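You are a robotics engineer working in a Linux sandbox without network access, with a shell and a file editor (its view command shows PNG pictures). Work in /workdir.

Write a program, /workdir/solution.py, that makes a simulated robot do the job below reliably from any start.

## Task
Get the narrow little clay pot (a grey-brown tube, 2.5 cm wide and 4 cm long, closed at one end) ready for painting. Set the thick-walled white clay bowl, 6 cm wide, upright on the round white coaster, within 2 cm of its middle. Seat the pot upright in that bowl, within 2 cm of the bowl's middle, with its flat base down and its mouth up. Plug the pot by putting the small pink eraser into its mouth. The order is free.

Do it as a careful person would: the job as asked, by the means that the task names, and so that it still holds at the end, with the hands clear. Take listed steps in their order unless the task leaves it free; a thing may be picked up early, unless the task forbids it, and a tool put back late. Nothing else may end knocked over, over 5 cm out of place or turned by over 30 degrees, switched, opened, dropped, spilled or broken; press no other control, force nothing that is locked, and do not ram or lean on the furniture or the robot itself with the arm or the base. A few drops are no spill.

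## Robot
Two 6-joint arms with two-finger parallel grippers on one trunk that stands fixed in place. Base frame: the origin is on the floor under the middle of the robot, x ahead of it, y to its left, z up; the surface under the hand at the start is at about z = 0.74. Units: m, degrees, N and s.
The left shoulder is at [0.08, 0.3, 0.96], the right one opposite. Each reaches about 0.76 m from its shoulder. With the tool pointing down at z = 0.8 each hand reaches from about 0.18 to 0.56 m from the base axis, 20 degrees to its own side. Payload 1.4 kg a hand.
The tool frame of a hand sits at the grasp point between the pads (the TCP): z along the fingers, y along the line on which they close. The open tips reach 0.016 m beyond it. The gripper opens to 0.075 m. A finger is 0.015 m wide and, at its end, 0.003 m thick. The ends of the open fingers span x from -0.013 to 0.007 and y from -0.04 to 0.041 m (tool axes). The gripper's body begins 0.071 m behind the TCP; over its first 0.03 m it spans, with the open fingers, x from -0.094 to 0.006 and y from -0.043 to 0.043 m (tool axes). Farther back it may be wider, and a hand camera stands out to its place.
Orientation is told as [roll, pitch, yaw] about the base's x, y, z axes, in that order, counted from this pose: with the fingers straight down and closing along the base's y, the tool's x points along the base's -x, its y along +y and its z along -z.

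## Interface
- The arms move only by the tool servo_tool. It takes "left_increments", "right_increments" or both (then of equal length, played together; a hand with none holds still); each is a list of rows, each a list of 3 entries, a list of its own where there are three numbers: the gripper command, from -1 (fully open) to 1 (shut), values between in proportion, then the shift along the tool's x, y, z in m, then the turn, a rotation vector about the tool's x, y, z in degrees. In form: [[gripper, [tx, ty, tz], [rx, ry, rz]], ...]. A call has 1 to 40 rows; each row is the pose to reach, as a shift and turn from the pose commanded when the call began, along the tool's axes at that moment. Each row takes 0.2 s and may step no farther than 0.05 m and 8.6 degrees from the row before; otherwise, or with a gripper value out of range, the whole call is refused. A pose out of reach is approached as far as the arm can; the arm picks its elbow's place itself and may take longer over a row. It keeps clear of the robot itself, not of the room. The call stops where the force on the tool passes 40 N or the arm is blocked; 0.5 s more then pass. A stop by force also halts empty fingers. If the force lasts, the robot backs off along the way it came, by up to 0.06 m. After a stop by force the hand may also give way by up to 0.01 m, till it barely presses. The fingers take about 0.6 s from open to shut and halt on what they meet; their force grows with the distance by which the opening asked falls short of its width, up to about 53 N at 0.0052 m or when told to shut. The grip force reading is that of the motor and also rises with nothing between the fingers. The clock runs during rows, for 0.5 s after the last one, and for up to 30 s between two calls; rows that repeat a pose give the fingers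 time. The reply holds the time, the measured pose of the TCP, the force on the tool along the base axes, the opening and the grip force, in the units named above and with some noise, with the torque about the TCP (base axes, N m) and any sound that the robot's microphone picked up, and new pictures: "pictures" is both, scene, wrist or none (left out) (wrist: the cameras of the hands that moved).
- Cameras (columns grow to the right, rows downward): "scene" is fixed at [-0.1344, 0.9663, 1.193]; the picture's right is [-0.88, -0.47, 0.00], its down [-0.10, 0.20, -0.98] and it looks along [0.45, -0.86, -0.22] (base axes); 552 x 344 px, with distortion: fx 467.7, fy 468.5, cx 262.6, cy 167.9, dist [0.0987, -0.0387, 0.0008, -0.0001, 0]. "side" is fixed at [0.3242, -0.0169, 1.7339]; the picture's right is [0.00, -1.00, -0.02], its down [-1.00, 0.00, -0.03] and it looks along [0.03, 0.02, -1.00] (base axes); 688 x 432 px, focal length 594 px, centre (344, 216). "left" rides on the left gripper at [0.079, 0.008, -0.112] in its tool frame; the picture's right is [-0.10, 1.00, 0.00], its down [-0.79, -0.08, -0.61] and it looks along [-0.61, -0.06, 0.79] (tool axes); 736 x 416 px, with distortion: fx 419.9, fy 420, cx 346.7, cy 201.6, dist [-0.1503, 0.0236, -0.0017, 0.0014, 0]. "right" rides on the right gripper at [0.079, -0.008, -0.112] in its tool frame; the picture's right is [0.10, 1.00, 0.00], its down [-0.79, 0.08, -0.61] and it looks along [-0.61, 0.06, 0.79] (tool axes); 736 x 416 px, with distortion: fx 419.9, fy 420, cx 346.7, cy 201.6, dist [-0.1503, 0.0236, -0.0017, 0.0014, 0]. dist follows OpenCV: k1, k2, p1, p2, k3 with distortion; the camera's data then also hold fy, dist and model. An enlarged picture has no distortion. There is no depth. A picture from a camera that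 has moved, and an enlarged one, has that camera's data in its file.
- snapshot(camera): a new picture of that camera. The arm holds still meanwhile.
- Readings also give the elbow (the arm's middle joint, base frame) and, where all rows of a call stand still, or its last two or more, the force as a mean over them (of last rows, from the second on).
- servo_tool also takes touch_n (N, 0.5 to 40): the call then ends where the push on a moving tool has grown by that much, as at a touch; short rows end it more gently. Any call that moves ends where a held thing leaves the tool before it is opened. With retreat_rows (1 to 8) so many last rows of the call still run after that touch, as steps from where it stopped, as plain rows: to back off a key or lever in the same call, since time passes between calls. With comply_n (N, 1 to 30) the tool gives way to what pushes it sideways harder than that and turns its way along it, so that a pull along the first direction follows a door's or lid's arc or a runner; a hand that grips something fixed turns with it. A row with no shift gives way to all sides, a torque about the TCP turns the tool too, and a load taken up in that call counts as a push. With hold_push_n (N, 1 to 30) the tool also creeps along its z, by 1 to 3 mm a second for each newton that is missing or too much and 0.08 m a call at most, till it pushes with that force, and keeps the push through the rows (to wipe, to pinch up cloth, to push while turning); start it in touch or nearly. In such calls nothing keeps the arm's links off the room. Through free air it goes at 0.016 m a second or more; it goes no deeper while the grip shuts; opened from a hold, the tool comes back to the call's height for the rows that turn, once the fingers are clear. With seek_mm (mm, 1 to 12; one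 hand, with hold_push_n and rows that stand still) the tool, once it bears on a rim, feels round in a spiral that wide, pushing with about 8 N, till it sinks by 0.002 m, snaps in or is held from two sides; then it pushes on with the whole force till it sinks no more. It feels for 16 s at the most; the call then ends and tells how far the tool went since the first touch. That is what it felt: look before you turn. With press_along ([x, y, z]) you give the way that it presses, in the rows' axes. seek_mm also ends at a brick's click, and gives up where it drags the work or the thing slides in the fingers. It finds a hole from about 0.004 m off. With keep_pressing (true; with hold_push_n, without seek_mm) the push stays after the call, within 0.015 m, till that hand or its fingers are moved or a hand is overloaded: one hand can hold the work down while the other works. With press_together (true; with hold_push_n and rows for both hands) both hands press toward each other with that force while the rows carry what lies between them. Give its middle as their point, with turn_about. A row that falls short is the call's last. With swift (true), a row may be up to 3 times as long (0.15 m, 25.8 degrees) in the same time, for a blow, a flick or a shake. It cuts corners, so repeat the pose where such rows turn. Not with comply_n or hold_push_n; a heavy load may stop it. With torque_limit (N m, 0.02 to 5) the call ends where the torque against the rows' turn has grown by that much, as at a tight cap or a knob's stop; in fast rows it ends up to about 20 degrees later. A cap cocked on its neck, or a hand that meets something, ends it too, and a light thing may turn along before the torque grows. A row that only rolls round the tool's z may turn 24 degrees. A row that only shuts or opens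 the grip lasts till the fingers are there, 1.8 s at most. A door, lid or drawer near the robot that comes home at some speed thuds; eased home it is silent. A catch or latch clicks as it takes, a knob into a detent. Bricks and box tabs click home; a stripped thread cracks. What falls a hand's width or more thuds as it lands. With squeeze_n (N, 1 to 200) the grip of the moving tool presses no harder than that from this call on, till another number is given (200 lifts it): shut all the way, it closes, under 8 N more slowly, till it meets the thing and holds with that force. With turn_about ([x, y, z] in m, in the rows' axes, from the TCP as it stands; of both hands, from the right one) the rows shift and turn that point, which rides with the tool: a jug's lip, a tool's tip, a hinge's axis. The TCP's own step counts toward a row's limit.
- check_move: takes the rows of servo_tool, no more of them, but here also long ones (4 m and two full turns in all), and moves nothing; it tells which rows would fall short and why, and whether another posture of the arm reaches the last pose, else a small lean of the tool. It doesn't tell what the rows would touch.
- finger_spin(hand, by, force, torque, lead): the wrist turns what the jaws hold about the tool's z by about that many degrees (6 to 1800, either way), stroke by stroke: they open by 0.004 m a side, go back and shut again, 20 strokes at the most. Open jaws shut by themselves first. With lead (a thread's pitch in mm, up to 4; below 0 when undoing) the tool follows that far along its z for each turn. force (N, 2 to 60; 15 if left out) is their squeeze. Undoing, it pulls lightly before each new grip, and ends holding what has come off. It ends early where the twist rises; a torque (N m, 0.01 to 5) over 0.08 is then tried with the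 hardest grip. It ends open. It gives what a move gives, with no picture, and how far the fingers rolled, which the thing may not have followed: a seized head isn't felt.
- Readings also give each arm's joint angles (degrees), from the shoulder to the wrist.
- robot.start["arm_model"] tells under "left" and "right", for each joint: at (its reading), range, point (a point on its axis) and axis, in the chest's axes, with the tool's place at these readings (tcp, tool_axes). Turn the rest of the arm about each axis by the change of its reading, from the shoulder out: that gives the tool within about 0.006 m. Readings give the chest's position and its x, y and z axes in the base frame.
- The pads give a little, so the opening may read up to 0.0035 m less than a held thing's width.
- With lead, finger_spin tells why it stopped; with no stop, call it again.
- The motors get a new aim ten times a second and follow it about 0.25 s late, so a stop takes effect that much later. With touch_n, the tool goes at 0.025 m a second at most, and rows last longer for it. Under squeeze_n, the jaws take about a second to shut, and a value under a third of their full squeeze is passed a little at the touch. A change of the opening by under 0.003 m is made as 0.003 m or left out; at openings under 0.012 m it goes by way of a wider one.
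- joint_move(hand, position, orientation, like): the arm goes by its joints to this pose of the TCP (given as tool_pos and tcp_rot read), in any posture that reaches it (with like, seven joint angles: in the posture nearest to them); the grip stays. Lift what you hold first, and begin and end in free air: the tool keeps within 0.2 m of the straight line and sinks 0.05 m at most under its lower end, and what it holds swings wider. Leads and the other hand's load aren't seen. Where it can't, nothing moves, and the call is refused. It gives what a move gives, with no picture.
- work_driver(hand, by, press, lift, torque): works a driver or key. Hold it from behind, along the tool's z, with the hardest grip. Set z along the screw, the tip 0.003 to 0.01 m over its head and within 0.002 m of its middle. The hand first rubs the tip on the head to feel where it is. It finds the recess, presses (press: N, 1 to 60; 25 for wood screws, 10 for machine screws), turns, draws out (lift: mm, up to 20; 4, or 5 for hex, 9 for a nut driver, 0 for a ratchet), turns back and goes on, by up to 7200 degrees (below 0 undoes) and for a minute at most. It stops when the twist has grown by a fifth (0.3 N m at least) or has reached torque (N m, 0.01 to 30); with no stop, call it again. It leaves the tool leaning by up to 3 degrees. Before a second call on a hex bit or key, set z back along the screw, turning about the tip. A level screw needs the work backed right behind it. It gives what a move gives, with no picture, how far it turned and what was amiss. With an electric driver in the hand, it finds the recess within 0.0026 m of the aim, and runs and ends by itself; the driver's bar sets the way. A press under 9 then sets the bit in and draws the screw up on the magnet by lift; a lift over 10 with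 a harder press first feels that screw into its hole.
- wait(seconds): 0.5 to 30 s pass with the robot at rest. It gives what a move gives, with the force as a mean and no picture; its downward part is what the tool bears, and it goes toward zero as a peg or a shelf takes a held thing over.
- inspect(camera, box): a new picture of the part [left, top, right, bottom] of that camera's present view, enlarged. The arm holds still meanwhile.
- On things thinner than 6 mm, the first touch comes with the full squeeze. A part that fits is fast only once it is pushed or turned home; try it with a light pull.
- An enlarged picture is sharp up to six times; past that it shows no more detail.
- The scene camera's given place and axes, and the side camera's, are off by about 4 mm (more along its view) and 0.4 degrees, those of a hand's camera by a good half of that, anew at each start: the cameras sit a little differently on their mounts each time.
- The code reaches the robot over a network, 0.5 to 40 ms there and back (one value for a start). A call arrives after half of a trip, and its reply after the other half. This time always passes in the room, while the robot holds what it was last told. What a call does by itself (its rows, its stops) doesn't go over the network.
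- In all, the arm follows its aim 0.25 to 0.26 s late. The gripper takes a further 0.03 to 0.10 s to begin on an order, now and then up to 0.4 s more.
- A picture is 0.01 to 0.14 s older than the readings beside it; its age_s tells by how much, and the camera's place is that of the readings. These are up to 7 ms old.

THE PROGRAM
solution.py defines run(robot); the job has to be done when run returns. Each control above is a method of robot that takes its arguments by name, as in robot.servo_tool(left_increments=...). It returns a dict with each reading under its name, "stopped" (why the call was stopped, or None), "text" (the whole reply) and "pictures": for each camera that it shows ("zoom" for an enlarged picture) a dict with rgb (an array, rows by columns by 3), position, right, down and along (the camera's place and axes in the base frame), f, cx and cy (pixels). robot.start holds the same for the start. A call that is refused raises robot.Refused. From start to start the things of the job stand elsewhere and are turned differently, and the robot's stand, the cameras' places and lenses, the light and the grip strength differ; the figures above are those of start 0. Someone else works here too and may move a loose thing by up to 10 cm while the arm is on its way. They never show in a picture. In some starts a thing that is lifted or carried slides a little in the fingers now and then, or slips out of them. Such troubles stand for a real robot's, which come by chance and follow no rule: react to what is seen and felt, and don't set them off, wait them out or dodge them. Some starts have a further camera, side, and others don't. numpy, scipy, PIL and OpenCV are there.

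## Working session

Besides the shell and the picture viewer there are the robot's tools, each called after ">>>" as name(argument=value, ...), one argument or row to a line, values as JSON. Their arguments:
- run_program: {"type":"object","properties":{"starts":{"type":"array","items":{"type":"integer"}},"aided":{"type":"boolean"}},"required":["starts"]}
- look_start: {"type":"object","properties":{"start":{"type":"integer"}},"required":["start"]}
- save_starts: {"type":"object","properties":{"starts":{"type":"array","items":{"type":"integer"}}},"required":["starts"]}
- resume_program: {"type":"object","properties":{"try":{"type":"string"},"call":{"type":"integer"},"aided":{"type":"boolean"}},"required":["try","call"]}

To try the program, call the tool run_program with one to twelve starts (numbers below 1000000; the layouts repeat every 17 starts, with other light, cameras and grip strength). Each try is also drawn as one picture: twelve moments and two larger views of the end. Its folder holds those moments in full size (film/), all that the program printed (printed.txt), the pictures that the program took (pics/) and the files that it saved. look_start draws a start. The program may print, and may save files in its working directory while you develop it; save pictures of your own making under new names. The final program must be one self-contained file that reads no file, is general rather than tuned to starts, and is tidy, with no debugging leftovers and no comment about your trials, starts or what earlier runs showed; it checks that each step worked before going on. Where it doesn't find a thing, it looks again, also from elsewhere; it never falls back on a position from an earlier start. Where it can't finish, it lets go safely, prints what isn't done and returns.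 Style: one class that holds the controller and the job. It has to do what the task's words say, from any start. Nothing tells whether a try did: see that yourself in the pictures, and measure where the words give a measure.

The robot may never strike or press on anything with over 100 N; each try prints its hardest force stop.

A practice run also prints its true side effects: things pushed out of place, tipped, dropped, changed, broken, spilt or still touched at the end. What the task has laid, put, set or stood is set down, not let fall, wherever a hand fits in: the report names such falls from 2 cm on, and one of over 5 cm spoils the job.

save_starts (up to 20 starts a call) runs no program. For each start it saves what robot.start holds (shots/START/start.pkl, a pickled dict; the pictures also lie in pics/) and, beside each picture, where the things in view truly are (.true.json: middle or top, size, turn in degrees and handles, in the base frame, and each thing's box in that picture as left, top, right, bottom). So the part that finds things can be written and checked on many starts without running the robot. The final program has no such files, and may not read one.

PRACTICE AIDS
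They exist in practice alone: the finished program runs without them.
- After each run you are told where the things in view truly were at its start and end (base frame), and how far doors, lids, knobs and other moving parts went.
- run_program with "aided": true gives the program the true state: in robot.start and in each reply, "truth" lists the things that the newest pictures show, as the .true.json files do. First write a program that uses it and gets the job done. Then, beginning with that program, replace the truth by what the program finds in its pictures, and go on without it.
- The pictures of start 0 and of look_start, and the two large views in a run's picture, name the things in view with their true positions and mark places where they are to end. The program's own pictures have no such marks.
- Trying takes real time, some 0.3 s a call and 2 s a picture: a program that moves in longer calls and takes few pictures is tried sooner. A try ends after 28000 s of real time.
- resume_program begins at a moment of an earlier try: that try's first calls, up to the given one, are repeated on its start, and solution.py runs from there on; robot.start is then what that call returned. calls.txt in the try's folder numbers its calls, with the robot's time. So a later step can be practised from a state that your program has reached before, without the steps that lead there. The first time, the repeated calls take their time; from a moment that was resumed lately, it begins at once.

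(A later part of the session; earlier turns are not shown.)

>>> run_program(
  starts=[56,57,58,59,60,61,62,63,64,65,66,67],
  aided=true,
)

```text
start 56: the program ran to its end; ended at 487 s after 345 calls; force stops 0; side effects: none; picture: runs/032_start56/film.png
truly, at the start (base frame, m): clay pinch bowl middle [0.554, 0.132, 0.751], turned 72.0 degrees; round clay coaster middle [0.58, -0.068, 0.744], turned -104.0 degrees; tall clay pot middle [0.559, -0.116, 0.76], turned -77.0 degrees; pink eraser middle [0.599, 0.194, 0.753], turned -5.0 degrees; sanding sponge middle [0.543, 0.273, 0.753]; terracotta clay pack middle [0.56, -0.2, 0.755], turned -90.0 degrees; round sponge middle [0.583, -0.451, 0.754]; front end flap middle [0.668, -0.341, 0.892], turned to 22.0 degrees (shut -90.0, open 22.0); yellow slip cup middle [0.635, -0.221, 0.756], turned -90.0 degrees; emery cloth middle [0.641, 0.35, 0.743], its own corners [[0.591, 0.376, 0.755], [0.547, 0.304, 0.744], [0.758, 0.337, 0.745], [0.724, 0.384, 0.74]], 100% lying open; paper towel middle [0.606, 0.146, 0.74], its own corners [[0.533, 0.225, 0.74], [0.541, 0.042, 0.74], [0.696, 0.054, 0.74], [0.66, 0.266, 0.74]], 100% lying open; clay stopper middle [0.561, 0.073, 0.748], turned -90.0 degrees; paper towel middle [0.612, 0.086, 0.741], its own corners [[0.528, 0.22, 0.74], [0.552, -0.088, 0.74], [0.731, -0.007, 0.74], [0.692, 0.231, 0.741]], 100% lying open; clay pack middle [0.728, -0.334, 0.774], turned -85.0 degrees; pink sponge middle [0.7, 0.435, 0.756]; small clay dish middle [0.61, 0.047, 0.747], turned -90.0 degrees
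truly, at the end (base frame, m): clay pinch bowl middle [0.582, -0.069, 0.757], turned -2.0 degrees; round clay coaster middle [0.581, -0.07, 0.744], turned -104.0 degrees; tall clay pot middle [0.581, -0.069, 0.778], turned -133.0 degrees; pink eraser middle [0.582, -0.069, 0.792], turned -131.0 degrees; sanding sponge middle [0.543, 0.273, 0.753]; terracotta clay pack middle [0.56, -0.2, 0.755], turned -90.0 degrees; front end flap middle [0.668, -0.341, 0.892], turned to 22.0 degrees (shut -90.0, open 22.0); round sponge middle [0.583, -0.451, 0.754]; emery cloth middle [0.641, 0.35, 0.743], its own corners [[0.591, 0.376, 0.755], [0.547, 0.304, 0.744], [0.758, 0.337, 0.745], [0.724, 0.384, 0.74]], 100% lying open; yellow slip cup middle [0.635, -0.221, 0.756], turned -90.0 degrees; lump of soft clay middle [0.52, 0.635, 0.766]; paper towel middle [0.605, 0.144, 0.74], its own corners [[0.531, 0.222, 0.74], [0.542, 0.04, 0.74], [0.696, 0.053, 0.74], [0.657, 0.264, 0.74]], 100% lying open; canvas board middle [0.545, 0.63, 0.746], turned -90.0 degrees; clay stopper middle [0.561, 0.07, 0.748], turned -89.0 degrees
truly, parts that move: front end flap turns from -90 (shut) to 22 (open) degrees: 22 at the start, 22 to 22 on the way, 22 at the end; near side flap turns from -90 (shut) to 78 (open) degrees: 78 at the start, 78 to 78 on the way, 78 at the end; far side flap turns from -90 (shut) to 26 (open) degrees: 26 at the start, 26 to 26 on the way, 26 at the end
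Trouble: the left hand did not get near its goal
Done.
time 986 cpu 158 mem 358

start 57: the program ran to its end; ended at 377 s after 255 calls; force stops 0; side effects: none; picture: runs/032_start57/film.png
truly, at the start (base frame, m): clay pinch bowl middle [0.481, 0.217, 0.751], turned -172.0 degrees; round clay coaster middle [0.518, -0.008, 0.744], turned 90.0 degrees; tall clay pot middle [0.507, -0.062, 0.76], turned -114.0 degrees; pink eraser middle [0.61, 0.181, 0.753], turned -156.0 degrees; sanding sponge middle [0.493, 0.323, 0.753]; round sponge middle [0.533, -0.401, 0.754]; front end flap middle [0.618, -0.291, 0.892], turned to 22.0 degrees (shut -90.0, open 22.0); terracotta clay pack middle [0.51, -0.15, 0.755], turned -90.0 degrees; paper towel middle [0.556, 0.196, 0.74], its own corners [[0.483, 0.275, 0.74], [0.491, 0.092, 0.74], [0.646, 0.104, 0.74], [0.61, 0.316, 0.74]], 100% lying open; clay stopper middle [0.511, 0.123, 0.748], turned -90.0 degrees; emery cloth middle [0.591, 0.4, 0.743], its own corners [[0.541, 0.426, 0.755], [0.497, 0.354, 0.744], [0.708, 0.387, 0.745], [0.674, 0.434, 0.74]], 100% lying open; yellow slip cup middle [0.585, -0.171, 0.756], turned -90.0 degrees; paper towel middle [0.562, 0.136, 0.741], its own corners [[0.478, 0.27, 0.741], [0.502, -0.038, 0.74], [0.681, 0.043, 0.74], [0.642, 0.281, 0.741]], 100% lying open; small clay dish middle [0.56, 0.097, 0.747], turned -90.0 degrees; clay pack middle [0.678, -0.284, 0.774], turned -85.0 degrees; steel modelling tool middle [0.656, 0.181, 0.743], turned 91.0 degrees
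truly, at the end (base frame, m): clay pinch bowl middle [0.52, -0.009, 0.757], turned -158.0 degrees; round clay coaster middle [0.518, -0.008, 0.744], turned 90.0 degrees; tall clay pot middle [0.52, -0.009, 0.778], turned -70.0 degrees; pink eraser middle [0.521, -0.009, 0.789], turned 148.0 degrees; sanding sponge middle [0.493, 0.323, 0.753]; front end flap middle [0.618, -0.291, 0.892], turned to 22.0 degrees (shut -90.0, open 22.0); round sponge middle [0.533, -0.401, 0.754]; terracotta clay pack middle [0.51, -0.15, 0.755], turned -90.0 degrees; emery cloth middle [0.591, 0.4, 0.743], its own corners [[0.541, 0.426, 0.755], [0.497, 0.354, 0.744], [0.708, 0.387, 0.745], [0.674, 0.434, 0.74]], 100% lying open; paper towel middle [0.558, 0.194, 0.74], its own corners [[0.488, 0.275, 0.74], [0.49, 0.092, 0.74], [0.645, 0.099, 0.74], [0.616, 0.312, 0.74]], 100% lying open; clay stopper middle [0.511, 0.123, 0.748], turned -90.0 degrees; yellow slip cup middle [0.585, -0.171, 0.756], turned -90.0 degrees; paper towel middle [0.562, 0.136, 0.741], its own corners [[0.479, 0.27, 0.74], [0.502, -0.038, 0.74], [0.681, 0.043, 0.74], [0.642, 0.281, 0.741]], 100% lying open; clay pack middle [0.678, -0.284, 0.774], turned -85.0 degrees; small clay dish middle [0.56, 0.097, 0.747], turned -90.0 degrees; pink sponge middle [0.65, 0.485, 0.756]
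truly, parts that move: front end flap turns from -90 (shut) to 22 (open) degrees: 22 at the start, 22 to 22 on the way, 22 at the end; far side flap turns from -90 (shut) to 26 (open) degrees: 26 at the start, 26 to 26 on the way, 26 at the end; near side flap turns from -90 (shut) to 78 (open) degrees: 78 at the start, 78 to 78 on the way, 78 at the end
Trouble: the bowl slipped from the fingers
Done.
time 841 cpu 129 mem 355

start 58: the program ran to its end; ended at 288 s after 219 calls; force stops 0; side effects: none; picture: runs/032_start58/film.png
truly, at the start (base frame, m): clay pinch bowl middle [0.384, 0.057, 0.751], turned 144.0 degrees; round clay coaster middle [0.429, -0.161, 0.744], turned -84.0 degrees; tall clay pot middle [0.408, -0.207, 0.76], turned -90.0 degrees; pink eraser middle [0.506, 0.044, 0.753], turned -70.0 degrees; terracotta clay pack middle [0.41, -0.3, 0.755], turned -90.0 degrees; yellow slip cup middle [0.485, -0.321, 0.756], turned -90.0 degrees; emery cloth middle [0.491, 0.25, 0.743], its own corners [[0.441, 0.276, 0.755], [0.397, 0.204, 0.744], [0.608, 0.237, 0.745], [0.574, 0.284, 0.74]], 100% lying open; front end flap middle [0.518, -0.441, 0.892], turned to 22.0 degrees (shut -90.0, open 22.0); sanding sponge middle [0.393, 0.173, 0.753]; pink sponge middle [0.55, 0.335, 0.756]; near side flap middle [0.639, -0.326, 0.871], turned to 78.0 degrees (shut -90.0, open 78.0); steel pottery rib middle [0.525, -0.139, 0.741], turned -90.0 degrees; clay coil middle [0.508, -0.109, 0.745], turned -132.0 degrees; care card middle [0.565, 0.44, 0.74], its own corners [[0.499, 0.407, 0.74], [0.626, 0.398, 0.74], [0.631, 0.473, 0.74], [0.504, 0.482, 0.74]], 100% lying open; lump of soft clay middle [0.37, 0.535, 0.766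]; clay roller middle [0.455, 0.53, 0.765], turned -90.0 degrees
truly, at the end (base frame, m): clay pinch bowl middle [0.427, -0.158, 0.757], turned 147.0 degrees; round clay coaster middle [0.429, -0.16, 0.744], turned -85.0 degrees; tall clay pot middle [0.427, -0.158, 0.778], turned 159.0 degrees; pink eraser middle [0.428, -0.158, 0.79], turned 179.0 degrees; front end flap middle [0.518, -0.441, 0.892], turned to 22.0 degrees (shut -90.0, open 22.0); terracotta clay pack middle [0.41, -0.3, 0.755], turned -90.0 degrees; yellow slip cup middle [0.485, -0.321, 0.756], turned -90.0 degrees; sanding sponge middle [0.393, 0.173, 0.753]; lump of soft clay middle [0.37, 0.535, 0.766]; emery cloth middle [0.491, 0.25, 0.743], its own corners [[0.441, 0.276, 0.755], [0.397, 0.204, 0.744], [0.608, 0.237, 0.745], [0.574, 0.284, 0.74]], 100% lying open; canvas board middle [0.395, 0.53, 0.746], turned -90.0 degrees; pink sponge middle [0.55, 0.335, 0.756]; clay roller middle [0.455, 0.53, 0.765], turned -90.0 degrees; round sponge middle [0.433, -0.551, 0.754]; near side flap middle [0.639, -0.326, 0.871], turned to 78.0 degrees (shut -90.0, open 78.0); care card middle [0.565, 0.44, 0.74], its own corners [[0.499, 0.407, 0.74], [0.626, 0.398, 0.74], [0.631, 0.473, 0.74], [0.504, 0.482, 0.74]], 100% lying open
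truly, parts that move: front end flap turns from -90 (shut) to 22 (open) degrees: 22 at the start, 22 to 22 on the way, 22 at the end; near side flap turns from -90 (shut) to 78 (open) degrees: 78 at the start, 78 to 78 on the way, 78 at the end; far side flap turns from -90 (shut) to 26 (open) degrees: 26 at the start, 26 to 26 on the way, 26 at the end
Done.
time 695 cpu 95 mem 319

start 59: the program ran to its end; ended at 396 s after 289 calls; force stops 0; side effects: none; picture: runs/032_start59/film.png
truly, at the start (base frame, m): clay pinch bowl middle [0.456, 0.195, 0.751], turned -74.0 degrees; round clay coaster middle [0.462, 0.008, 0.744], turned 79.0 degrees; tall clay pot middle [0.469, -0.05, 0.752], turned -5.0 degrees; pink eraser middle [0.53, 0.215, 0.753], turned 122.0 degrees; sanding sponge middle [0.443, 0.323, 0.753]; front end flap middle [0.568, -0.291, 0.892], turned to 22.0 degrees (shut -90.0, open 22.0); round sponge middle [0.483, -0.401, 0.754]; terracotta clay pack middle [0.46, -0.15, 0.755], turned -90.0 degrees; paper towel middle [0.506, 0.196, 0.74], its own corners [[0.433, 0.275, 0.74], [0.441, 0.092, 0.74], [0.596, 0.104, 0.74], [0.56, 0.316, 0.74]], 100% lying open; emery cloth middle [0.541, 0.4, 0.743], its own corners [[0.491, 0.426, 0.755], [0.447, 0.354, 0.744], [0.658, 0.387, 0.745], [0.624, 0.434, 0.74]], 100% lying open; yellow slip cup middle [0.535, -0.171, 0.756], turned -90.0 degrees; clay stopper middle [0.461, 0.123, 0.748], turned -90.0 degrees; paper towel middle [0.512, 0.136, 0.741], its own corners [[0.428, 0.27, 0.74], [0.452, -0.038, 0.74], [0.631, 0.043, 0.74], [0.592, 0.281, 0.741]], 100% lying open; clay pack middle [0.628, -0.284, 0.774], turned -85.0 degrees; small clay dish middle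 [0.51, 0.097, 0.747], turned -90.0 degrees; steel modelling tool middle [0.606, 0.181, 0.743], turned 91.0 degrees
truly, at the end (base frame, m): clay pinch bowl middle [0.459, 0.008, 0.757], turned -94.0 degrees; round clay coaster middle [0.46, 0.009, 0.744], turned 78.0 degrees; tall clay pot middle [0.459, 0.009, 0.778], turned -65.0 degrees; pink eraser middle [0.46, 0.009, 0.794], turned 99.0 degrees; front end flap middle [0.568, -0.291, 0.892], turned to 22.0 degrees (shut -90.0, open 22.0); sanding sponge middle [0.443, 0.323, 0.753]; round sponge middle [0.483, -0.401, 0.754]; terracotta clay pack middle [0.46, -0.15, 0.755], turned -90.0 degrees; emery cloth middle [0.541, 0.4, 0.743], its own corners [[0.491, 0.426, 0.755], [0.447, 0.354, 0.744], [0.658, 0.387, 0.745], [0.624, 0.434, 0.74]], 100% lying open; paper towel middle [0.506, 0.196, 0.74], its own corners [[0.433, 0.275, 0.74], [0.441, 0.092, 0.74], [0.596, 0.104, 0.74], [0.56, 0.316, 0.74]], 100% lying open; yellow slip cup middle [0.535, -0.171, 0.756], turned -90.0 degrees; clay stopper middle [0.461, 0.123, 0.748], turned -90.0 degrees; clay pack middle [0.628, -0.284, 0.774], turned -85.0 degrees; paper towel middle [0.512, 0.136, 0.741], its own corners [[0.429, 0.27, 0.74], [0.452, -0.038, 0.74], [0.631, 0.043, 0.74], [0.592, 0.281, 0.741]], 100% lying open; pink sponge middle [0.6, 0.485, 0.756]; far side flap middle [0.708, -0.357, 0.894], turned to 26.0 degrees (shut -90.0, open 26.0)
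truly, parts that move: front end flap turns from -90 (shut) to 22 (open) degrees: 22 at the start, 22 to 22 on the way, 22 at the end; far side flap turns from -90 (shut) to 26 (open) degrees: 26 at the start, 26 to 26 on the way, 26 at the end; near side flap turns from -90 (shut) to 78 (open) degrees: 78 at the start, 78 to 78 on the way, 78 at the end
Done.
time 938 cpu 147 mem 322

start 60: the program ran to its end; ended at 399 s after 299 calls; force stops 0; side effects: none; picture: runs/032_start60/film.png
truly, at the start (base frame, m): clay pinch bowl middle [0.628, 0.062, 0.751], turned 96.0 degrees; round clay coaster middle [0.554, -0.102, 0.744], turned -14.0 degrees; tall clay pot middle [0.561, -0.172, 0.76], turned -71.0 degrees; pink eraser middle [0.59, 0.122, 0.753], turned 179.0 degrees; sanding sponge middle [0.543, 0.223, 0.753]; terracotta clay pack middle [0.56, -0.25, 0.755], turned -90.0 degrees; yellow slip cup middle [0.635, -0.271, 0.756], turned -90.0 degrees; emery cloth middle [0.641, 0.3, 0.743], its own corners [[0.591, 0.326, 0.755], [0.547, 0.254, 0.744], [0.758, 0.287, 0.745], [0.724, 0.334, 0.74]], 100% lying open; front end flap middle [0.668, -0.391, 0.892], turned to 22.0 degrees (shut -90.0, open 22.0); round sponge middle [0.583, -0.501, 0.754]; paper towel middle [0.606, 0.096, 0.74], its own corners [[0.533, 0.175, 0.74], [0.541, -0.008, 0.74], [0.696, 0.004, 0.74], [0.66, 0.216, 0.74]], 100% lying open; lump of soft clay middle [0.52, 0.585, 0.766]; pink sponge middle [0.7, 0.385, 0.756]; canvas board middle [0.545, 0.58, 0.746], turned -90.0 degrees; clay stopper middle [0.561, 0.023, 0.748], turned -90.0 degrees; clay pack middle [0.728, -0.384, 0.774], turned -85.0 degrees
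truly, at the end (base frame, m): clay pinch bowl middle [0.562, -0.102, 0.757], turned 36.0 degrees; round clay coaster middle [0.559, -0.101, 0.744], turned -15.0 degrees; tall clay pot middle [0.562, -0.103, 0.778], turned -27.0 degrees; pink eraser middle [0.562, -0.103, 0.788], turned 172.0 degrees; terracotta clay pack middle [0.56, -0.25, 0.755], turned -90.0 degrees; sanding sponge middle [0.543, 0.223, 0.753]; front end flap middle [0.668, -0.391, 0.892], turned to 22.0 degrees (shut -90.0, open 22.0); round sponge middle [0.583, -0.501, 0.754]; yellow slip cup middle [0.635, -0.271, 0.756], turned -90.0 degrees; emery cloth middle [0.641, 0.3, 0.743], its own corners [[0.591, 0.326, 0.755], [0.547, 0.254, 0.744], [0.758, 0.287, 0.745], [0.724, 0.334, 0.74]], 100% lying open; pink sponge middle [0.7, 0.385, 0.756]; clay pack middle [0.728, -0.384, 0.774], turned -85.0 degrees; paper towel middle [0.606, 0.096, 0.74], its own corners [[0.533, 0.175, 0.74], [0.541, -0.008, 0.74], [0.696, 0.004, 0.74], [0.66, 0.216, 0.74]], 100% lying open
truly, parts that move: front end flap turns from -90 (shut) to 22 (open) degrees: 22 at the start, 22 to 22 on the way, 22 at the end; near side flap turns from -90 (shut) to 78 (open) degrees: 78 at the start, 78 to 78 on the way, 78 at the end; far side flap turns from -90 (shut) to 26 (open) degrees: 26 at the start, 26 to 26 on the way, 26 at the end
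Done.
time 880 cpu 127 mem 314

start 61: the program ran to its end; ended at 279 s after 210 calls; force stops 0; side effects: none; picture: runs/032_start61/film.png
truly, at the start (base frame, m): clay pinch bowl middle [0.425, 0.221, 0.751], turned 114.0 degrees; round clay coaster middle [0.401, -0.001, 0.744], turned 90.0 degrees; tall clay pot middle [0.411, -0.069, 0.76], turned -75.0 degrees; pink eraser middle [0.491, 0.224, 0.753], turned -25.0 degrees; front end flap middle [0.518, -0.291, 0.892], turned to 22.0 degrees (shut -90.0, open 22.0); sanding sponge middle [0.393, 0.323, 0.753]; round sponge middle [0.433, -0.401, 0.754]; paper towel middle [0.456, 0.196, 0.74], its own corners [[0.383, 0.275, 0.74], [0.391, 0.092, 0.74], [0.546, 0.104, 0.74], [0.51, 0.316, 0.74]], 100% lying open; emery cloth middle [0.491, 0.4, 0.743], its own corners [[0.441, 0.426, 0.755], [0.397, 0.354, 0.744], [0.608, 0.387, 0.745], [0.574, 0.434, 0.74]], 100% lying open; terracotta clay pack middle [0.41, -0.15, 0.755], turned -90.0 degrees; yellow slip cup middle [0.485, -0.171, 0.756], turned -90.0 degrees; clay pack middle [0.578, -0.284, 0.774], turned -85.0 degrees; clay stopper middle [0.411, 0.123, 0.748], turned -90.0 degrees; paper towel middle [0.462, 0.136, 0.741], its own corners [[0.378, 0.27, 0.741], [0.402, -0.038, 0.74], [0.581, 0.043, 0.74], [0.542, 0.281, 0.741]], 100% lying open; steel modelling tool middle [0.556, 0.181, 0.743], turned 91.0 degrees; small clay dish middle [0.46, 0.097, 0.747], turned -90.0 degrees
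truly, at the end (base frame, m): clay pinch bowl middle [0.401, -0.002, 0.757], turned 134.0 degrees; round clay coaster middle [0.401, -0.002, 0.744], turned 90.0 degrees; tall clay pot middle [0.403, -0.002, 0.778], turned -33.0 degrees; pink eraser middle [0.404, -0.001, 0.791], turned -31.0 degrees; front end flap middle [0.518, -0.291, 0.892], turned to 22.0 degrees (shut -90.0, open 22.0); sanding sponge middle [0.393, 0.323, 0.753]; round sponge middle [0.433, -0.401, 0.754]; emery cloth middle [0.491, 0.4, 0.743], its own corners [[0.441, 0.426, 0.755], [0.397, 0.354, 0.744], [0.608, 0.387, 0.745], [0.574, 0.434, 0.74]], 100% lying open; terracotta clay pack middle [0.41, -0.15, 0.755], turned -90.0 degrees; paper towel middle [0.456, 0.196, 0.74], its own corners [[0.383, 0.275, 0.74], [0.391, 0.092, 0.74], [0.546, 0.104, 0.74], [0.51, 0.316, 0.74]], 100% lying open; yellow slip cup middle [0.485, -0.171, 0.756], turned -90.0 degrees; clay pack middle [0.578, -0.284, 0.774], turned -85.0 degrees; clay stopper middle [0.411, 0.123, 0.748], turned -90.0 degrees; far side flap middle [0.658, -0.357, 0.894], turned to 26.0 degrees (shut -90.0, open 26.0); pink sponge middle [0.55, 0.485, 0.756]; paper towel middle [0.462, 0.136, 0.741], its own corners [[0.379, 0.27, 0.74], [0.402, -0.038, 0.74], [0.581, 0.043, 0.74], [0.542, 0.281, 0.741]], 100% lying open
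truly, parts that move: front end flap turns from -90 (shut) to 22 (open) degrees: 22 at the start, 22 to 22 on the way, 22 at the end; far side flap turns from -90 (shut) to 26 (open) degrees: 26 at the start, 26 to 26 on the way, 26 at the end; near side flap turns from -90 (shut) to 78 (open) degrees: 78 at the start, 78 to 78 on the way, 78 at the end
Done.
time 642 cpu 95 mem 315

start 62: the program ran to its end; ended at 394 s after 297 calls; force stops 0; side effects: none; picture: runs/032_start62/film.png
truly, at the start (base frame, m): clay pinch bowl middle [0.664, 0.271, 0.751], turned -166.0 degrees; round clay coaster middle [0.544, -0.007, 0.744], turned 40.0 degrees; tall clay pot middle [0.562, -0.066, 0.76], turned -84.0 degrees; pink eraser middle [0.662, 0.139, 0.753], turned 146.0 degrees; sanding sponge middle [0.543, 0.323, 0.753]; round sponge middle [0.583, -0.401, 0.754]; terracotta clay pack middle [0.56, -0.15, 0.755], turned -90.0 degrees; front end flap middle [0.668, -0.291, 0.892], turned to 22.0 degrees (shut -90.0, open 22.0); paper towel middle [0.606, 0.196, 0.74], its own corners [[0.533, 0.275, 0.74], [0.541, 0.092, 0.74], [0.696, 0.104, 0.74], [0.66, 0.316, 0.74]], 100% lying open; clay stopper middle [0.561, 0.123, 0.748], turned -90.0 degrees; emery cloth middle [0.641, 0.4, 0.743], its own corners [[0.591, 0.426, 0.755], [0.547, 0.354, 0.744], [0.758, 0.387, 0.745], [0.724, 0.434, 0.74]], 100% lying open; yellow slip cup middle [0.635, -0.171, 0.756], turned -90.0 degrees; paper towel middle [0.612, 0.136, 0.741], its own corners [[0.529, 0.27, 0.74], [0.552, -0.038, 0.74], [0.731, 0.043, 0.74], [0.692, 0.281, 0.74]], 100% lying open; small clay dish middle [0.61, 0.097, 0.747], turned -90.0 degrees; clay pack middle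 [0.728, -0.284, 0.774], turned -85.0 degrees; steel modelling tool middle [0.706, 0.181, 0.743], turned 91.0 degrees
truly, at the end (base frame, m): clay pinch bowl middle [0.546, -0.005, 0.757], turned 153.0 degrees; round clay coaster middle [0.546, -0.006, 0.744], turned 40.0 degrees; tall clay pot middle [0.545, -0.005, 0.778], turned -53.0 degrees; pink eraser middle [0.545, -0.005, 0.788], turned 92.0 degrees; sanding sponge middle [0.543, 0.323, 0.753]; round sponge middle [0.583, -0.401, 0.754]; front end flap middle [0.668, -0.291, 0.892], turned to 22.0 degrees (shut -90.0, open 22.0); terracotta clay pack middle [0.56, -0.15, 0.755], turned -90.0 degrees; emery cloth middle [0.641, 0.4, 0.743], its own corners [[0.591, 0.426, 0.755], [0.547, 0.354, 0.744], [0.758, 0.387, 0.745], [0.724, 0.434, 0.74]], 100% lying open; clay stopper middle [0.561, 0.123, 0.748], turned -90.0 degrees; paper towel middle [0.606, 0.196, 0.74], its own corners [[0.533, 0.275, 0.74], [0.541, 0.093, 0.74], [0.696, 0.104, 0.74], [0.66, 0.316, 0.74]], 100% lying open; yellow slip cup middle [0.635, -0.171, 0.756], turned -90.0 degrees; paper towel middle [0.613, 0.137, 0.741], its own corners [[0.529, 0.271, 0.74], [0.553, -0.037, 0.74], [0.731, 0.043, 0.74], [0.692, 0.281, 0.741]], 100% lying open; clay pack middle [0.728, -0.284, 0.774], turned -85.0 degrees
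truly, parts that move: front end flap turns from -90 (shut) to 22 (open) degrees: 22 at the start, 22 to 22 on the way, 22 at the end; near side flap turns from -90 (shut) to 78 (open) degrees: 78 at the start, 78 to 78 on the way, 78 at the end; far side flap turns from -90 (shut) to 26 (open) degrees: 26 at the start, 26 to 26 on the way, 26 at the end
Done.
time 856 cpu 117 mem 313

start 63: the program ran to its end; ended at 532 s after 377 calls; force stops 0; side effects: none; picture: runs/032_start63/film.png
truly, at the start (base frame, m): clay pinch bowl middle [0.448, 0.234, 0.751], turned 69.0 degrees; round clay coaster middle [0.438, 0.06, 0.744], turned 42.0 degrees; tall clay pot middle [0.469, 0.003, 0.752], turned -5.0 degrees; pink eraser middle [0.58, 0.168, 0.753], turned -56.0 degrees; sanding sponge middle [0.443, 0.373, 0.753]; round sponge middle [0.483, -0.351, 0.754]; front end flap middle [0.568, -0.241, 0.892], turned to 22.0 degrees (shut -90.0, open 22.0); paper towel middle [0.506, 0.246, 0.74], its own corners [[0.433, 0.325, 0.74], [0.441, 0.142, 0.74], [0.596, 0.154, 0.74], [0.56, 0.366, 0.74]], 100% lying open; clay stopper middle [0.461, 0.173, 0.748], turned -90.0 degrees; paper towel middle [0.512, 0.186, 0.741], its own corners [[0.428, 0.32, 0.74], [0.452, 0.012, 0.74], [0.631, 0.093, 0.74], [0.592, 0.331, 0.741]], 100% lying open; small clay dish middle [0.51, 0.147, 0.747], turned -90.0 degrees; terracotta clay pack middle [0.46, -0.1, 0.755], turned -90.0 degrees; emery cloth middle [0.541, 0.45, 0.743], its own corners [[0.491, 0.476, 0.755], [0.447, 0.404, 0.744], [0.658, 0.437, 0.745], [0.624, 0.484, 0.74]], 100% lying open; steel modelling tool middle [0.606, 0.231, 0.743], turned 91.0 degrees; yellow slip cup middle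 [0.535, -0.121, 0.756], turned -90.0 degrees; clay pack middle [0.628, -0.234, 0.774], turned -85.0 degrees
truly, at the end (base frame, m): clay pinch bowl middle [0.437, 0.059, 0.757], turned 7.0 degrees; round clay coaster middle [0.438, 0.06, 0.744], turned 42.0 degrees; tall clay pot middle [0.437, 0.058, 0.777], turned -83.0 degrees; pink eraser middle [0.438, 0.058, 0.789], turned -117.0 degrees; sanding sponge middle [0.443, 0.373, 0.753]; round sponge middle [0.483, -0.351, 0.754]; front end flap middle [0.568, -0.241, 0.892], turned to 22.0 degrees (shut -90.0, open 22.0); paper towel middle [0.506, 0.246, 0.74], its own corners [[0.433, 0.325, 0.74], [0.441, 0.142, 0.74], [0.596, 0.154, 0.74], [0.56, 0.366, 0.74]], 100% lying open; clay stopper middle [0.461, 0.173, 0.748], turned -90.0 degrees; emery cloth middle [0.541, 0.45, 0.743], its own corners [[0.491, 0.476, 0.755], [0.447, 0.404, 0.744], [0.658, 0.437, 0.745], [0.624, 0.484, 0.74]], 100% lying open; paper towel middle [0.512, 0.186, 0.741], its own corners [[0.429, 0.32, 0.74], [0.452, 0.012, 0.74], [0.631, 0.093, 0.74], [0.592, 0.331, 0.741]], 100% lying open; small clay dish middle [0.51, 0.147, 0.747], turned -90.0 degrees; terracotta clay pack middle [0.46, -0.1, 0.755], turned -90.0 degrees; steel modelling tool middle [0.606, 0.231, 0.743], turned 91.0 degrees; yellow slip cup middle [0.535, -0.121, 0.756], turned -90.0 degrees; clay pack middle [0.628, -0.234, 0.774], turned -85.0 degrees
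truly, parts that move: front end flap turns from -90 (shut) to 22 (open) degrees: 22 at the start, 22 to 22 on the way, 22 at the end; far side flap turns from -90 (shut) to 26 (open) degrees: 26 at the start, 26 to 26 on the way, 26 at the end; near side flap turns from -90 (shut) to 78 (open) degrees: 78 at the start, 78 to 78 on the way, 78 at the end
Trouble: the pot did not stay in place
Trouble: the bowl slipped from the fingers
Done.
time 1113 cpu 206 mem 383

start 64: the program ran to its end; ended at 634 s after 439 calls; force stops 0; side effects: none; picture: runs/032_start64/film.png
truly, at the start (base frame, m): clay pinch bowl middle [0.467, 0.112, 0.751], turned -90.0 degrees; round clay coaster middle [0.495, -0.015, 0.744], turned -90.0 degrees; tall clay pot middle [0.458, -0.097, 0.753], turned -170.0 degrees; pink eraser middle [0.535, 0.14, 0.753], turned -91.0 degrees; sanding sponge middle [0.443, 0.273, 0.753]; front end flap middle [0.568, -0.341, 0.892], turned to 22.0 degrees (shut -90.0, open 22.0); terracotta clay pack middle [0.46, -0.2, 0.755], turned -90.0 degrees; emery cloth middle [0.541, 0.35, 0.743], its own corners [[0.491, 0.376, 0.755], [0.447, 0.304, 0.744], [0.658, 0.337, 0.745], [0.624, 0.384, 0.74]], 100% lying open; yellow slip cup middle [0.535, -0.221, 0.756], turned -90.0 degrees; round sponge middle [0.483, -0.451, 0.754]; paper towel middle [0.506, 0.146, 0.74], its own corners [[0.433, 0.225, 0.74], [0.441, 0.042, 0.74], [0.596, 0.054, 0.74], [0.56, 0.266, 0.74]], 100% lying open; clay pack middle [0.628, -0.334, 0.774], turned -85.0 degrees; clay stopper middle [0.461, 0.073, 0.748], turned -90.0 degrees; pink sponge middle [0.6, 0.435, 0.756]; paper towel middle [0.512, 0.086, 0.741], its own corners [[0.429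, 0.22, 0.74], [0.452, -0.088, 0.74], [0.631, -0.007, 0.74], [0.592, 0.231, 0.741]], 100% lying open; steel modelling tool middle [0.606, 0.131, 0.743], turned 91.0 degrees
truly, at the end (base frame, m): clay pinch bowl middle [0.492, -0.017, 0.757], turned -95.0 degrees; round clay coaster middle [0.495, -0.017, 0.744], turned -86.0 degrees; tall clay pot middle [0.492, -0.017, 0.778], turned -162.0 degrees; pink eraser middle [0.492, -0.017, 0.792], turned -142.0 degrees; front end flap middle [0.568, -0.341, 0.892], turned to 22.0 degrees (shut -90.0, open 22.0); sanding sponge middle [0.443, 0.273, 0.753]; terracotta clay pack middle [0.46, -0.2, 0.755], turned -90.0 degrees; round sponge middle [0.483, -0.451, 0.754]; emery cloth middle [0.541, 0.35, 0.743], its own corners [[0.491, 0.376, 0.755], [0.447, 0.304, 0.744], [0.658, 0.337, 0.745], [0.624, 0.384, 0.74]], 100% lying open; yellow slip cup middle [0.535, -0.221, 0.756], turned -90.0 degrees; paper towel middle [0.506, 0.146, 0.74], its own corners [[0.433, 0.225, 0.74], [0.441, 0.042, 0.74], [0.596, 0.054, 0.74], [0.56, 0.266, 0.74]], 100% lying open; clay pack middle [0.628, -0.334, 0.774], turned -85.0 degrees; pink sponge middle [0.6, 0.435, 0.756]; lump of soft clay middle [0.42, 0.635, 0.766]; clay stopper middle [0.461, 0.073, 0.748], turned -90.0 degrees; near side flap middle [0.689, -0.226, 0.871], turned to 78.0 degrees (shut -90.0, open 78.0)
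truly, parts that move: front end flap turns from -90 (shut) to 22 (open) degrees: 22 at the start, 22 to 22 on the way, 22 at the end; near side flap turns from -90 (shut) to 78 (open) degrees: 78 at the start, 78 to 78 on the way, 78 at the end; far side flap turns from -90 (shut) to 26 (open) degrees: 26 at the start, 26 to 26 on the way, 26 at the end; back end flap turns from -90 (shut) to 48 (open) degrees: 48 at the start, 48 to 48 on the way, 48 at the end
Trouble: the pot slipped from the fingers
Trouble: the pot slipped from the fingers
Trouble: the bowl slipped from the fingers
Done.
time 1274 cpu 274 mem 407

start 65: the program ran to its end; ended at 359 s after 271 calls; force stops 0; side effects: none; picture: runs/032_start65/film.png
truly, at the start (base frame, m): clay pinch bowl middle [0.647, 0.316, 0.751], turned -62.0 degrees; round clay coaster middle [0.564, 0.051, 0.744], turned -123.0 degrees; tall clay pot middle [0.556, -0.009, 0.76], turned -73.0 degrees; pink eraser middle [0.6, 0.237, 0.753], turned 161.0 degrees; sanding sponge middle [0.543, 0.373, 0.753]; round sponge middle [0.583, -0.351, 0.754]; clay stopper middle [0.561, 0.173, 0.748], turned -90.0 degrees; paper towel middle [0.606, 0.246, 0.74], its own corners [[0.533, 0.325, 0.74], [0.541, 0.142, 0.74], [0.696, 0.154, 0.74], [0.66, 0.366, 0.74]], 100% lying open; front end flap middle [0.668, -0.241, 0.892], turned to 22.0 degrees (shut -90.0, open 22.0); terracotta clay pack middle [0.56, -0.1, 0.755], turned -90.0 degrees; paper towel middle [0.612, 0.186, 0.741], its own corners [[0.529, 0.32, 0.74], [0.552, 0.012, 0.74], [0.731, 0.093, 0.74], [0.692, 0.331, 0.741]], 100% lying open; small clay dish middle [0.61, 0.147, 0.747], turned -90.0 degrees; emery cloth middle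 [0.641, 0.45, 0.743], its own corners [[0.591, 0.476, 0.755], [0.547, 0.404, 0.744], [0.758, 0.437, 0.745], [0.724, 0.484, 0.74]], 100% lying open; yellow slip cup middle [0.635, -0.121, 0.756], turned -90.0 degrees; toothpick middle [0.665, 0.143, 0.742], turned -168.0 degrees; steel modelling tool middle [0.706, 0.231, 0.743], turned 91.0 degrees
truly, at the end (base frame, m): clay pinch bowl middle [0.564, 0.049, 0.757], turned -112.0 degrees; round clay coaster middle [0.564, 0.051, 0.744], turned -123.0 degrees; tall clay pot middle [0.564, 0.049, 0.778], turned -49.0 degrees; pink eraser middle [0.564, 0.048, 0.79], turned 114.0 degrees; sanding sponge middle [0.543, 0.373, 0.753]; round sponge middle [0.583, -0.351, 0.754]; front end flap middle [0.668, -0.241, 0.892], turned to 22.0 degrees (shut -90.0, open 22.0); clay stopper middle [0.561, 0.173, 0.748], turned -90.0 degrees; paper towel middle [0.606, 0.246, 0.74], its own corners [[0.533, 0.325, 0.74], [0.541, 0.142, 0.74], [0.696, 0.154, 0.74], [0.66, 0.366, 0.74]], 100% lying open; terracotta clay pack middle [0.56, -0.1, 0.755], turned -90.0 degrees; emery cloth middle [0.641, 0.45, 0.743], its own corners [[0.591, 0.476, 0.755], [0.547, 0.404, 0.744], [0.758, 0.437, 0.745], [0.724, 0.484, 0.74]], 100% lying open; paper towel middle [0.612, 0.186, 0.741], its own corners [[0.529, 0.32, 0.74], [0.552, 0.012, 0.74], [0.731, 0.093, 0.74], [0.692, 0.331, 0.741]], 100% lying open; small clay dish middle [0.61, 0.147, 0.747], turned -90.0 degrees; yellow slip cup middle [0.635, -0.121, 0.756], turned -90.0 degrees; toothpick middle [0.665, 0.143, 0.742], turned -168.0 degrees; steel modelling tool middle [0.706, 0.231, 0.743], turned 91.0 degrees
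truly, parts that move: front end flap turns from -90 (shut) to 22 (open) degrees: 22 at the start, 22 to 22 on the way, 22 at the end; near side flap turns from -90 (shut) to 78 (open) degrees: 78 at the start, 78 to 78 on the way, 78 at the end; far side flap turns from -90 (shut) to 26 (open) degrees: 26 at the start, 26 to 26 on the way, 26 at the end
Done.
time 778 cpu 112 mem 315

start 66: the program ran to its end; ended at 453 s after 308 calls; force stops 0; side effects: none; picture: runs/032_start66/film.png
truly, at the start (base frame, m): clay pinch bowl middle [0.604, 0.087, 0.751], turned -43.0 degrees; round clay coaster middle [0.505, -0.136, 0.744], turned -147.0 degrees; tall clay pot middle [0.553, -0.193, 0.752], turned -144.0 degrees; pink eraser middle [0.635, -0.006, 0.753], turned 26.0 degrees; terracotta clay pack middle [0.51, -0.3, 0.755], turned -90.0 degrees; sanding sponge middle [0.493, 0.173, 0.753]; yellow slip cup middle [0.585, -0.321, 0.756], turned -90.0 degrees; emery cloth middle [0.591, 0.25, 0.743], its own corners [[0.541, 0.276, 0.755], [0.497, 0.204, 0.744], [0.708, 0.237, 0.745], [0.674, 0.284, 0.74]], 100% lying open; front end flap middle [0.618, -0.441, 0.892], turned to 22.0 degrees (shut -90.0, open 22.0); lump of soft clay middle [0.47, 0.535, 0.766]; canvas board middle [0.495, 0.53, 0.746], turned -90.0 degrees; pink sponge middle [0.65, 0.335, 0.756]; clay roller middle [0.555, 0.53, 0.765], turned -90.0 degrees; round sponge middle [0.533, -0.551, 0.754]; steel pottery rib middle [0.625, -0.139, 0.741], turned -90.0 degrees; clay coil middle [0.608, -0.109, 0.745], turned -132.0 degrees
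truly, at the end (base frame, m): clay pinch bowl middle [0.507, -0.134, 0.757], turned -128.0 degrees; round clay coaster middle [0.507, -0.136, 0.744], turned -147.0 degrees; tall clay pot middle [0.506, -0.133, 0.778], turned 176.0 degrees; pink eraser middle [0.507, -0.133, 0.794], turned -3.0 degrees; terracotta clay pack middle [0.51, -0.3, 0.755], turned -90.0 degrees; front end flap middle [0.618, -0.441, 0.892], turned to 22.0 degrees (shut -90.0, open 22.0); lump of soft clay middle [0.47, 0.535, 0.766]; sanding sponge middle [0.493, 0.173, 0.753]; yellow slip cup middle [0.585, -0.321, 0.756], turned -90.0 degrees; canvas board middle [0.495, 0.53, 0.746], turned -90.0 degrees; emery cloth middle [0.591, 0.25, 0.743], its own corners [[0.541, 0.276, 0.755], [0.497, 0.204, 0.744], [0.708, 0.237, 0.745], [0.674, 0.284, 0.74]], 100% lying open; clay roller middle [0.555, 0.53, 0.765], turned -90.0 degrees; round sponge middle [0.533, -0.551, 0.754]; pink sponge middle [0.65, 0.335, 0.756]; clay pack middle [0.678, -0.434, 0.774], turned -85.0 degrees; near side flap middle [0.739, -0.326, 0.871], turned to 78.0 degrees (shut -90.0, open 78.0)
truly, parts that move: front end flap turns from -90 (shut) to 22 (open) degrees: 22 at the start, 22 to 22 on the way, 22 at the end; near side flap turns from -90 (shut) to 78 (open) degrees: 78 at the start, 78 to 78 on the way, 78 at the end; far side flap turns from -90 (shut) to 26 (open) degrees: 26 at the start, 26 to 26 on the way, 26 at the end
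Trouble: the bowl slipped from the fingers
Done.
time 967 cpu 159 mem 376

start 67: the program ran to its end; ended at 410 s after 303 calls; force stops 0; side effects: none; picture: runs/032_start67/film.png
truly, at the start (base frame, m): clay pinch bowl middle [0.507, 0.167, 0.751], turned 39.0 degrees; round clay coaster middle [0.535, -0.026, 0.744], turned 88.0 degrees; tall clay pot middle [0.507, -0.097, 0.753], turned -169.0 degrees; pink eraser middle [0.622, 0.086, 0.753], turned -3.0 degrees; sanding sponge middle [0.493, 0.273, 0.753]; terracotta clay pack middle [0.51, -0.2, 0.755], turned -90.0 degrees; front end flap middle [0.618, -0.341, 0.892], turned to 22.0 degrees (shut -90.0, open 22.0); round sponge middle [0.533, -0.451, 0.754]; emery cloth middle [0.591, 0.35, 0.743], its own corners [[0.541, 0.376, 0.755], [0.497, 0.304, 0.744], [0.708, 0.337, 0.745], [0.674, 0.384, 0.74]], 100% lying open; yellow slip cup middle [0.585, -0.221, 0.756], turned -90.0 degrees; paper towel middle [0.556, 0.146, 0.74], its own corners [[0.483, 0.225, 0.74], [0.491, 0.042, 0.74], [0.646, 0.054, 0.74], [0.61, 0.266, 0.74]], 100% lying open; clay stopper middle [0.511, 0.073, 0.748], turned -90.0 degrees; clay pack middle [0.678, -0.334, 0.774], turned -85.0 degrees; pink sponge middle [0.65, 0.435, 0.756]; paper towel middle [0.562, 0.086, 0.741], its own corners [[0.478, 0.22, 0.741], [0.502, -0.088, 0.74], [0.681, -0.007, 0.74], [0.642, 0.231, 0.741]], 100% lying open; small clay dish middle [0.56, 0.047, 0.747], turned -90.0 degrees
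truly, at the end (base frame, m): clay pinch bowl middle [0.534, -0.029, 0.757], turned -40.0 degrees; round clay coaster middle [0.535, -0.027, 0.744], turned 89.0 degrees; tall clay pot middle [0.534, -0.028, 0.778], turned -166.0 degrees; pink eraser middle [0.533, -0.028, 0.79], turned -74.0 degrees; sanding sponge middle [0.493, 0.273, 0.753]; front end flap middle [0.618, -0.341, 0.892], turned to 22.0 degrees (shut -90.0, open 22.0); terracotta clay pack middle [0.51, -0.2, 0.755], turned -90.0 degrees; round sponge middle [0.533, -0.451, 0.754]; emery cloth middle [0.591, 0.35, 0.743], its own corners [[0.541, 0.376, 0.755], [0.497, 0.304, 0.744], [0.708, 0.337, 0.745], [0.674, 0.384, 0.74]], 100% lying open; yellow slip cup middle [0.585, -0.221, 0.756], turned -90.0 degrees; paper towel middle [0.556, 0.146, 0.74], its own corners [[0.483, 0.225, 0.74], [0.491, 0.042, 0.74], [0.646, 0.054, 0.74], [0.61, 0.266, 0.74]], 100% lying open; clay stopper middle [0.511, 0.073, 0.748], turned -90.0 degrees; pink sponge middle [0.65, 0.435, 0.756]; clay pack middle [0.678, -0.334, 0.774], turned -85.0 degrees; canvas board middle [0.495, 0.63, 0.746], turned -90.0 degrees; paper towel middle [0.562, 0.086, 0.741], its own corners [[0.479, 0.22, 0.74], [0.502, -0.088, 0.741], [0.681, -0.007, 0.74], [0.642, 0.231, 0.741]], 100% lying open
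truly, parts that move: front end flap turns from -90 (shut) to 22 (open) degrees: 22 at the start, 22 to 22 on the way, 22 at the end; near side flap turns from -90 (shut) to 78 (open) degrees: 78 at the start, 78 to 78 on the way, 78 at the end; far side flap turns from -90 (shut) to 26 (open) degrees: 26 at the start, 26 to 26 on the way, 26 at the end
Done.
time 920 cpu 128 mem 318
```

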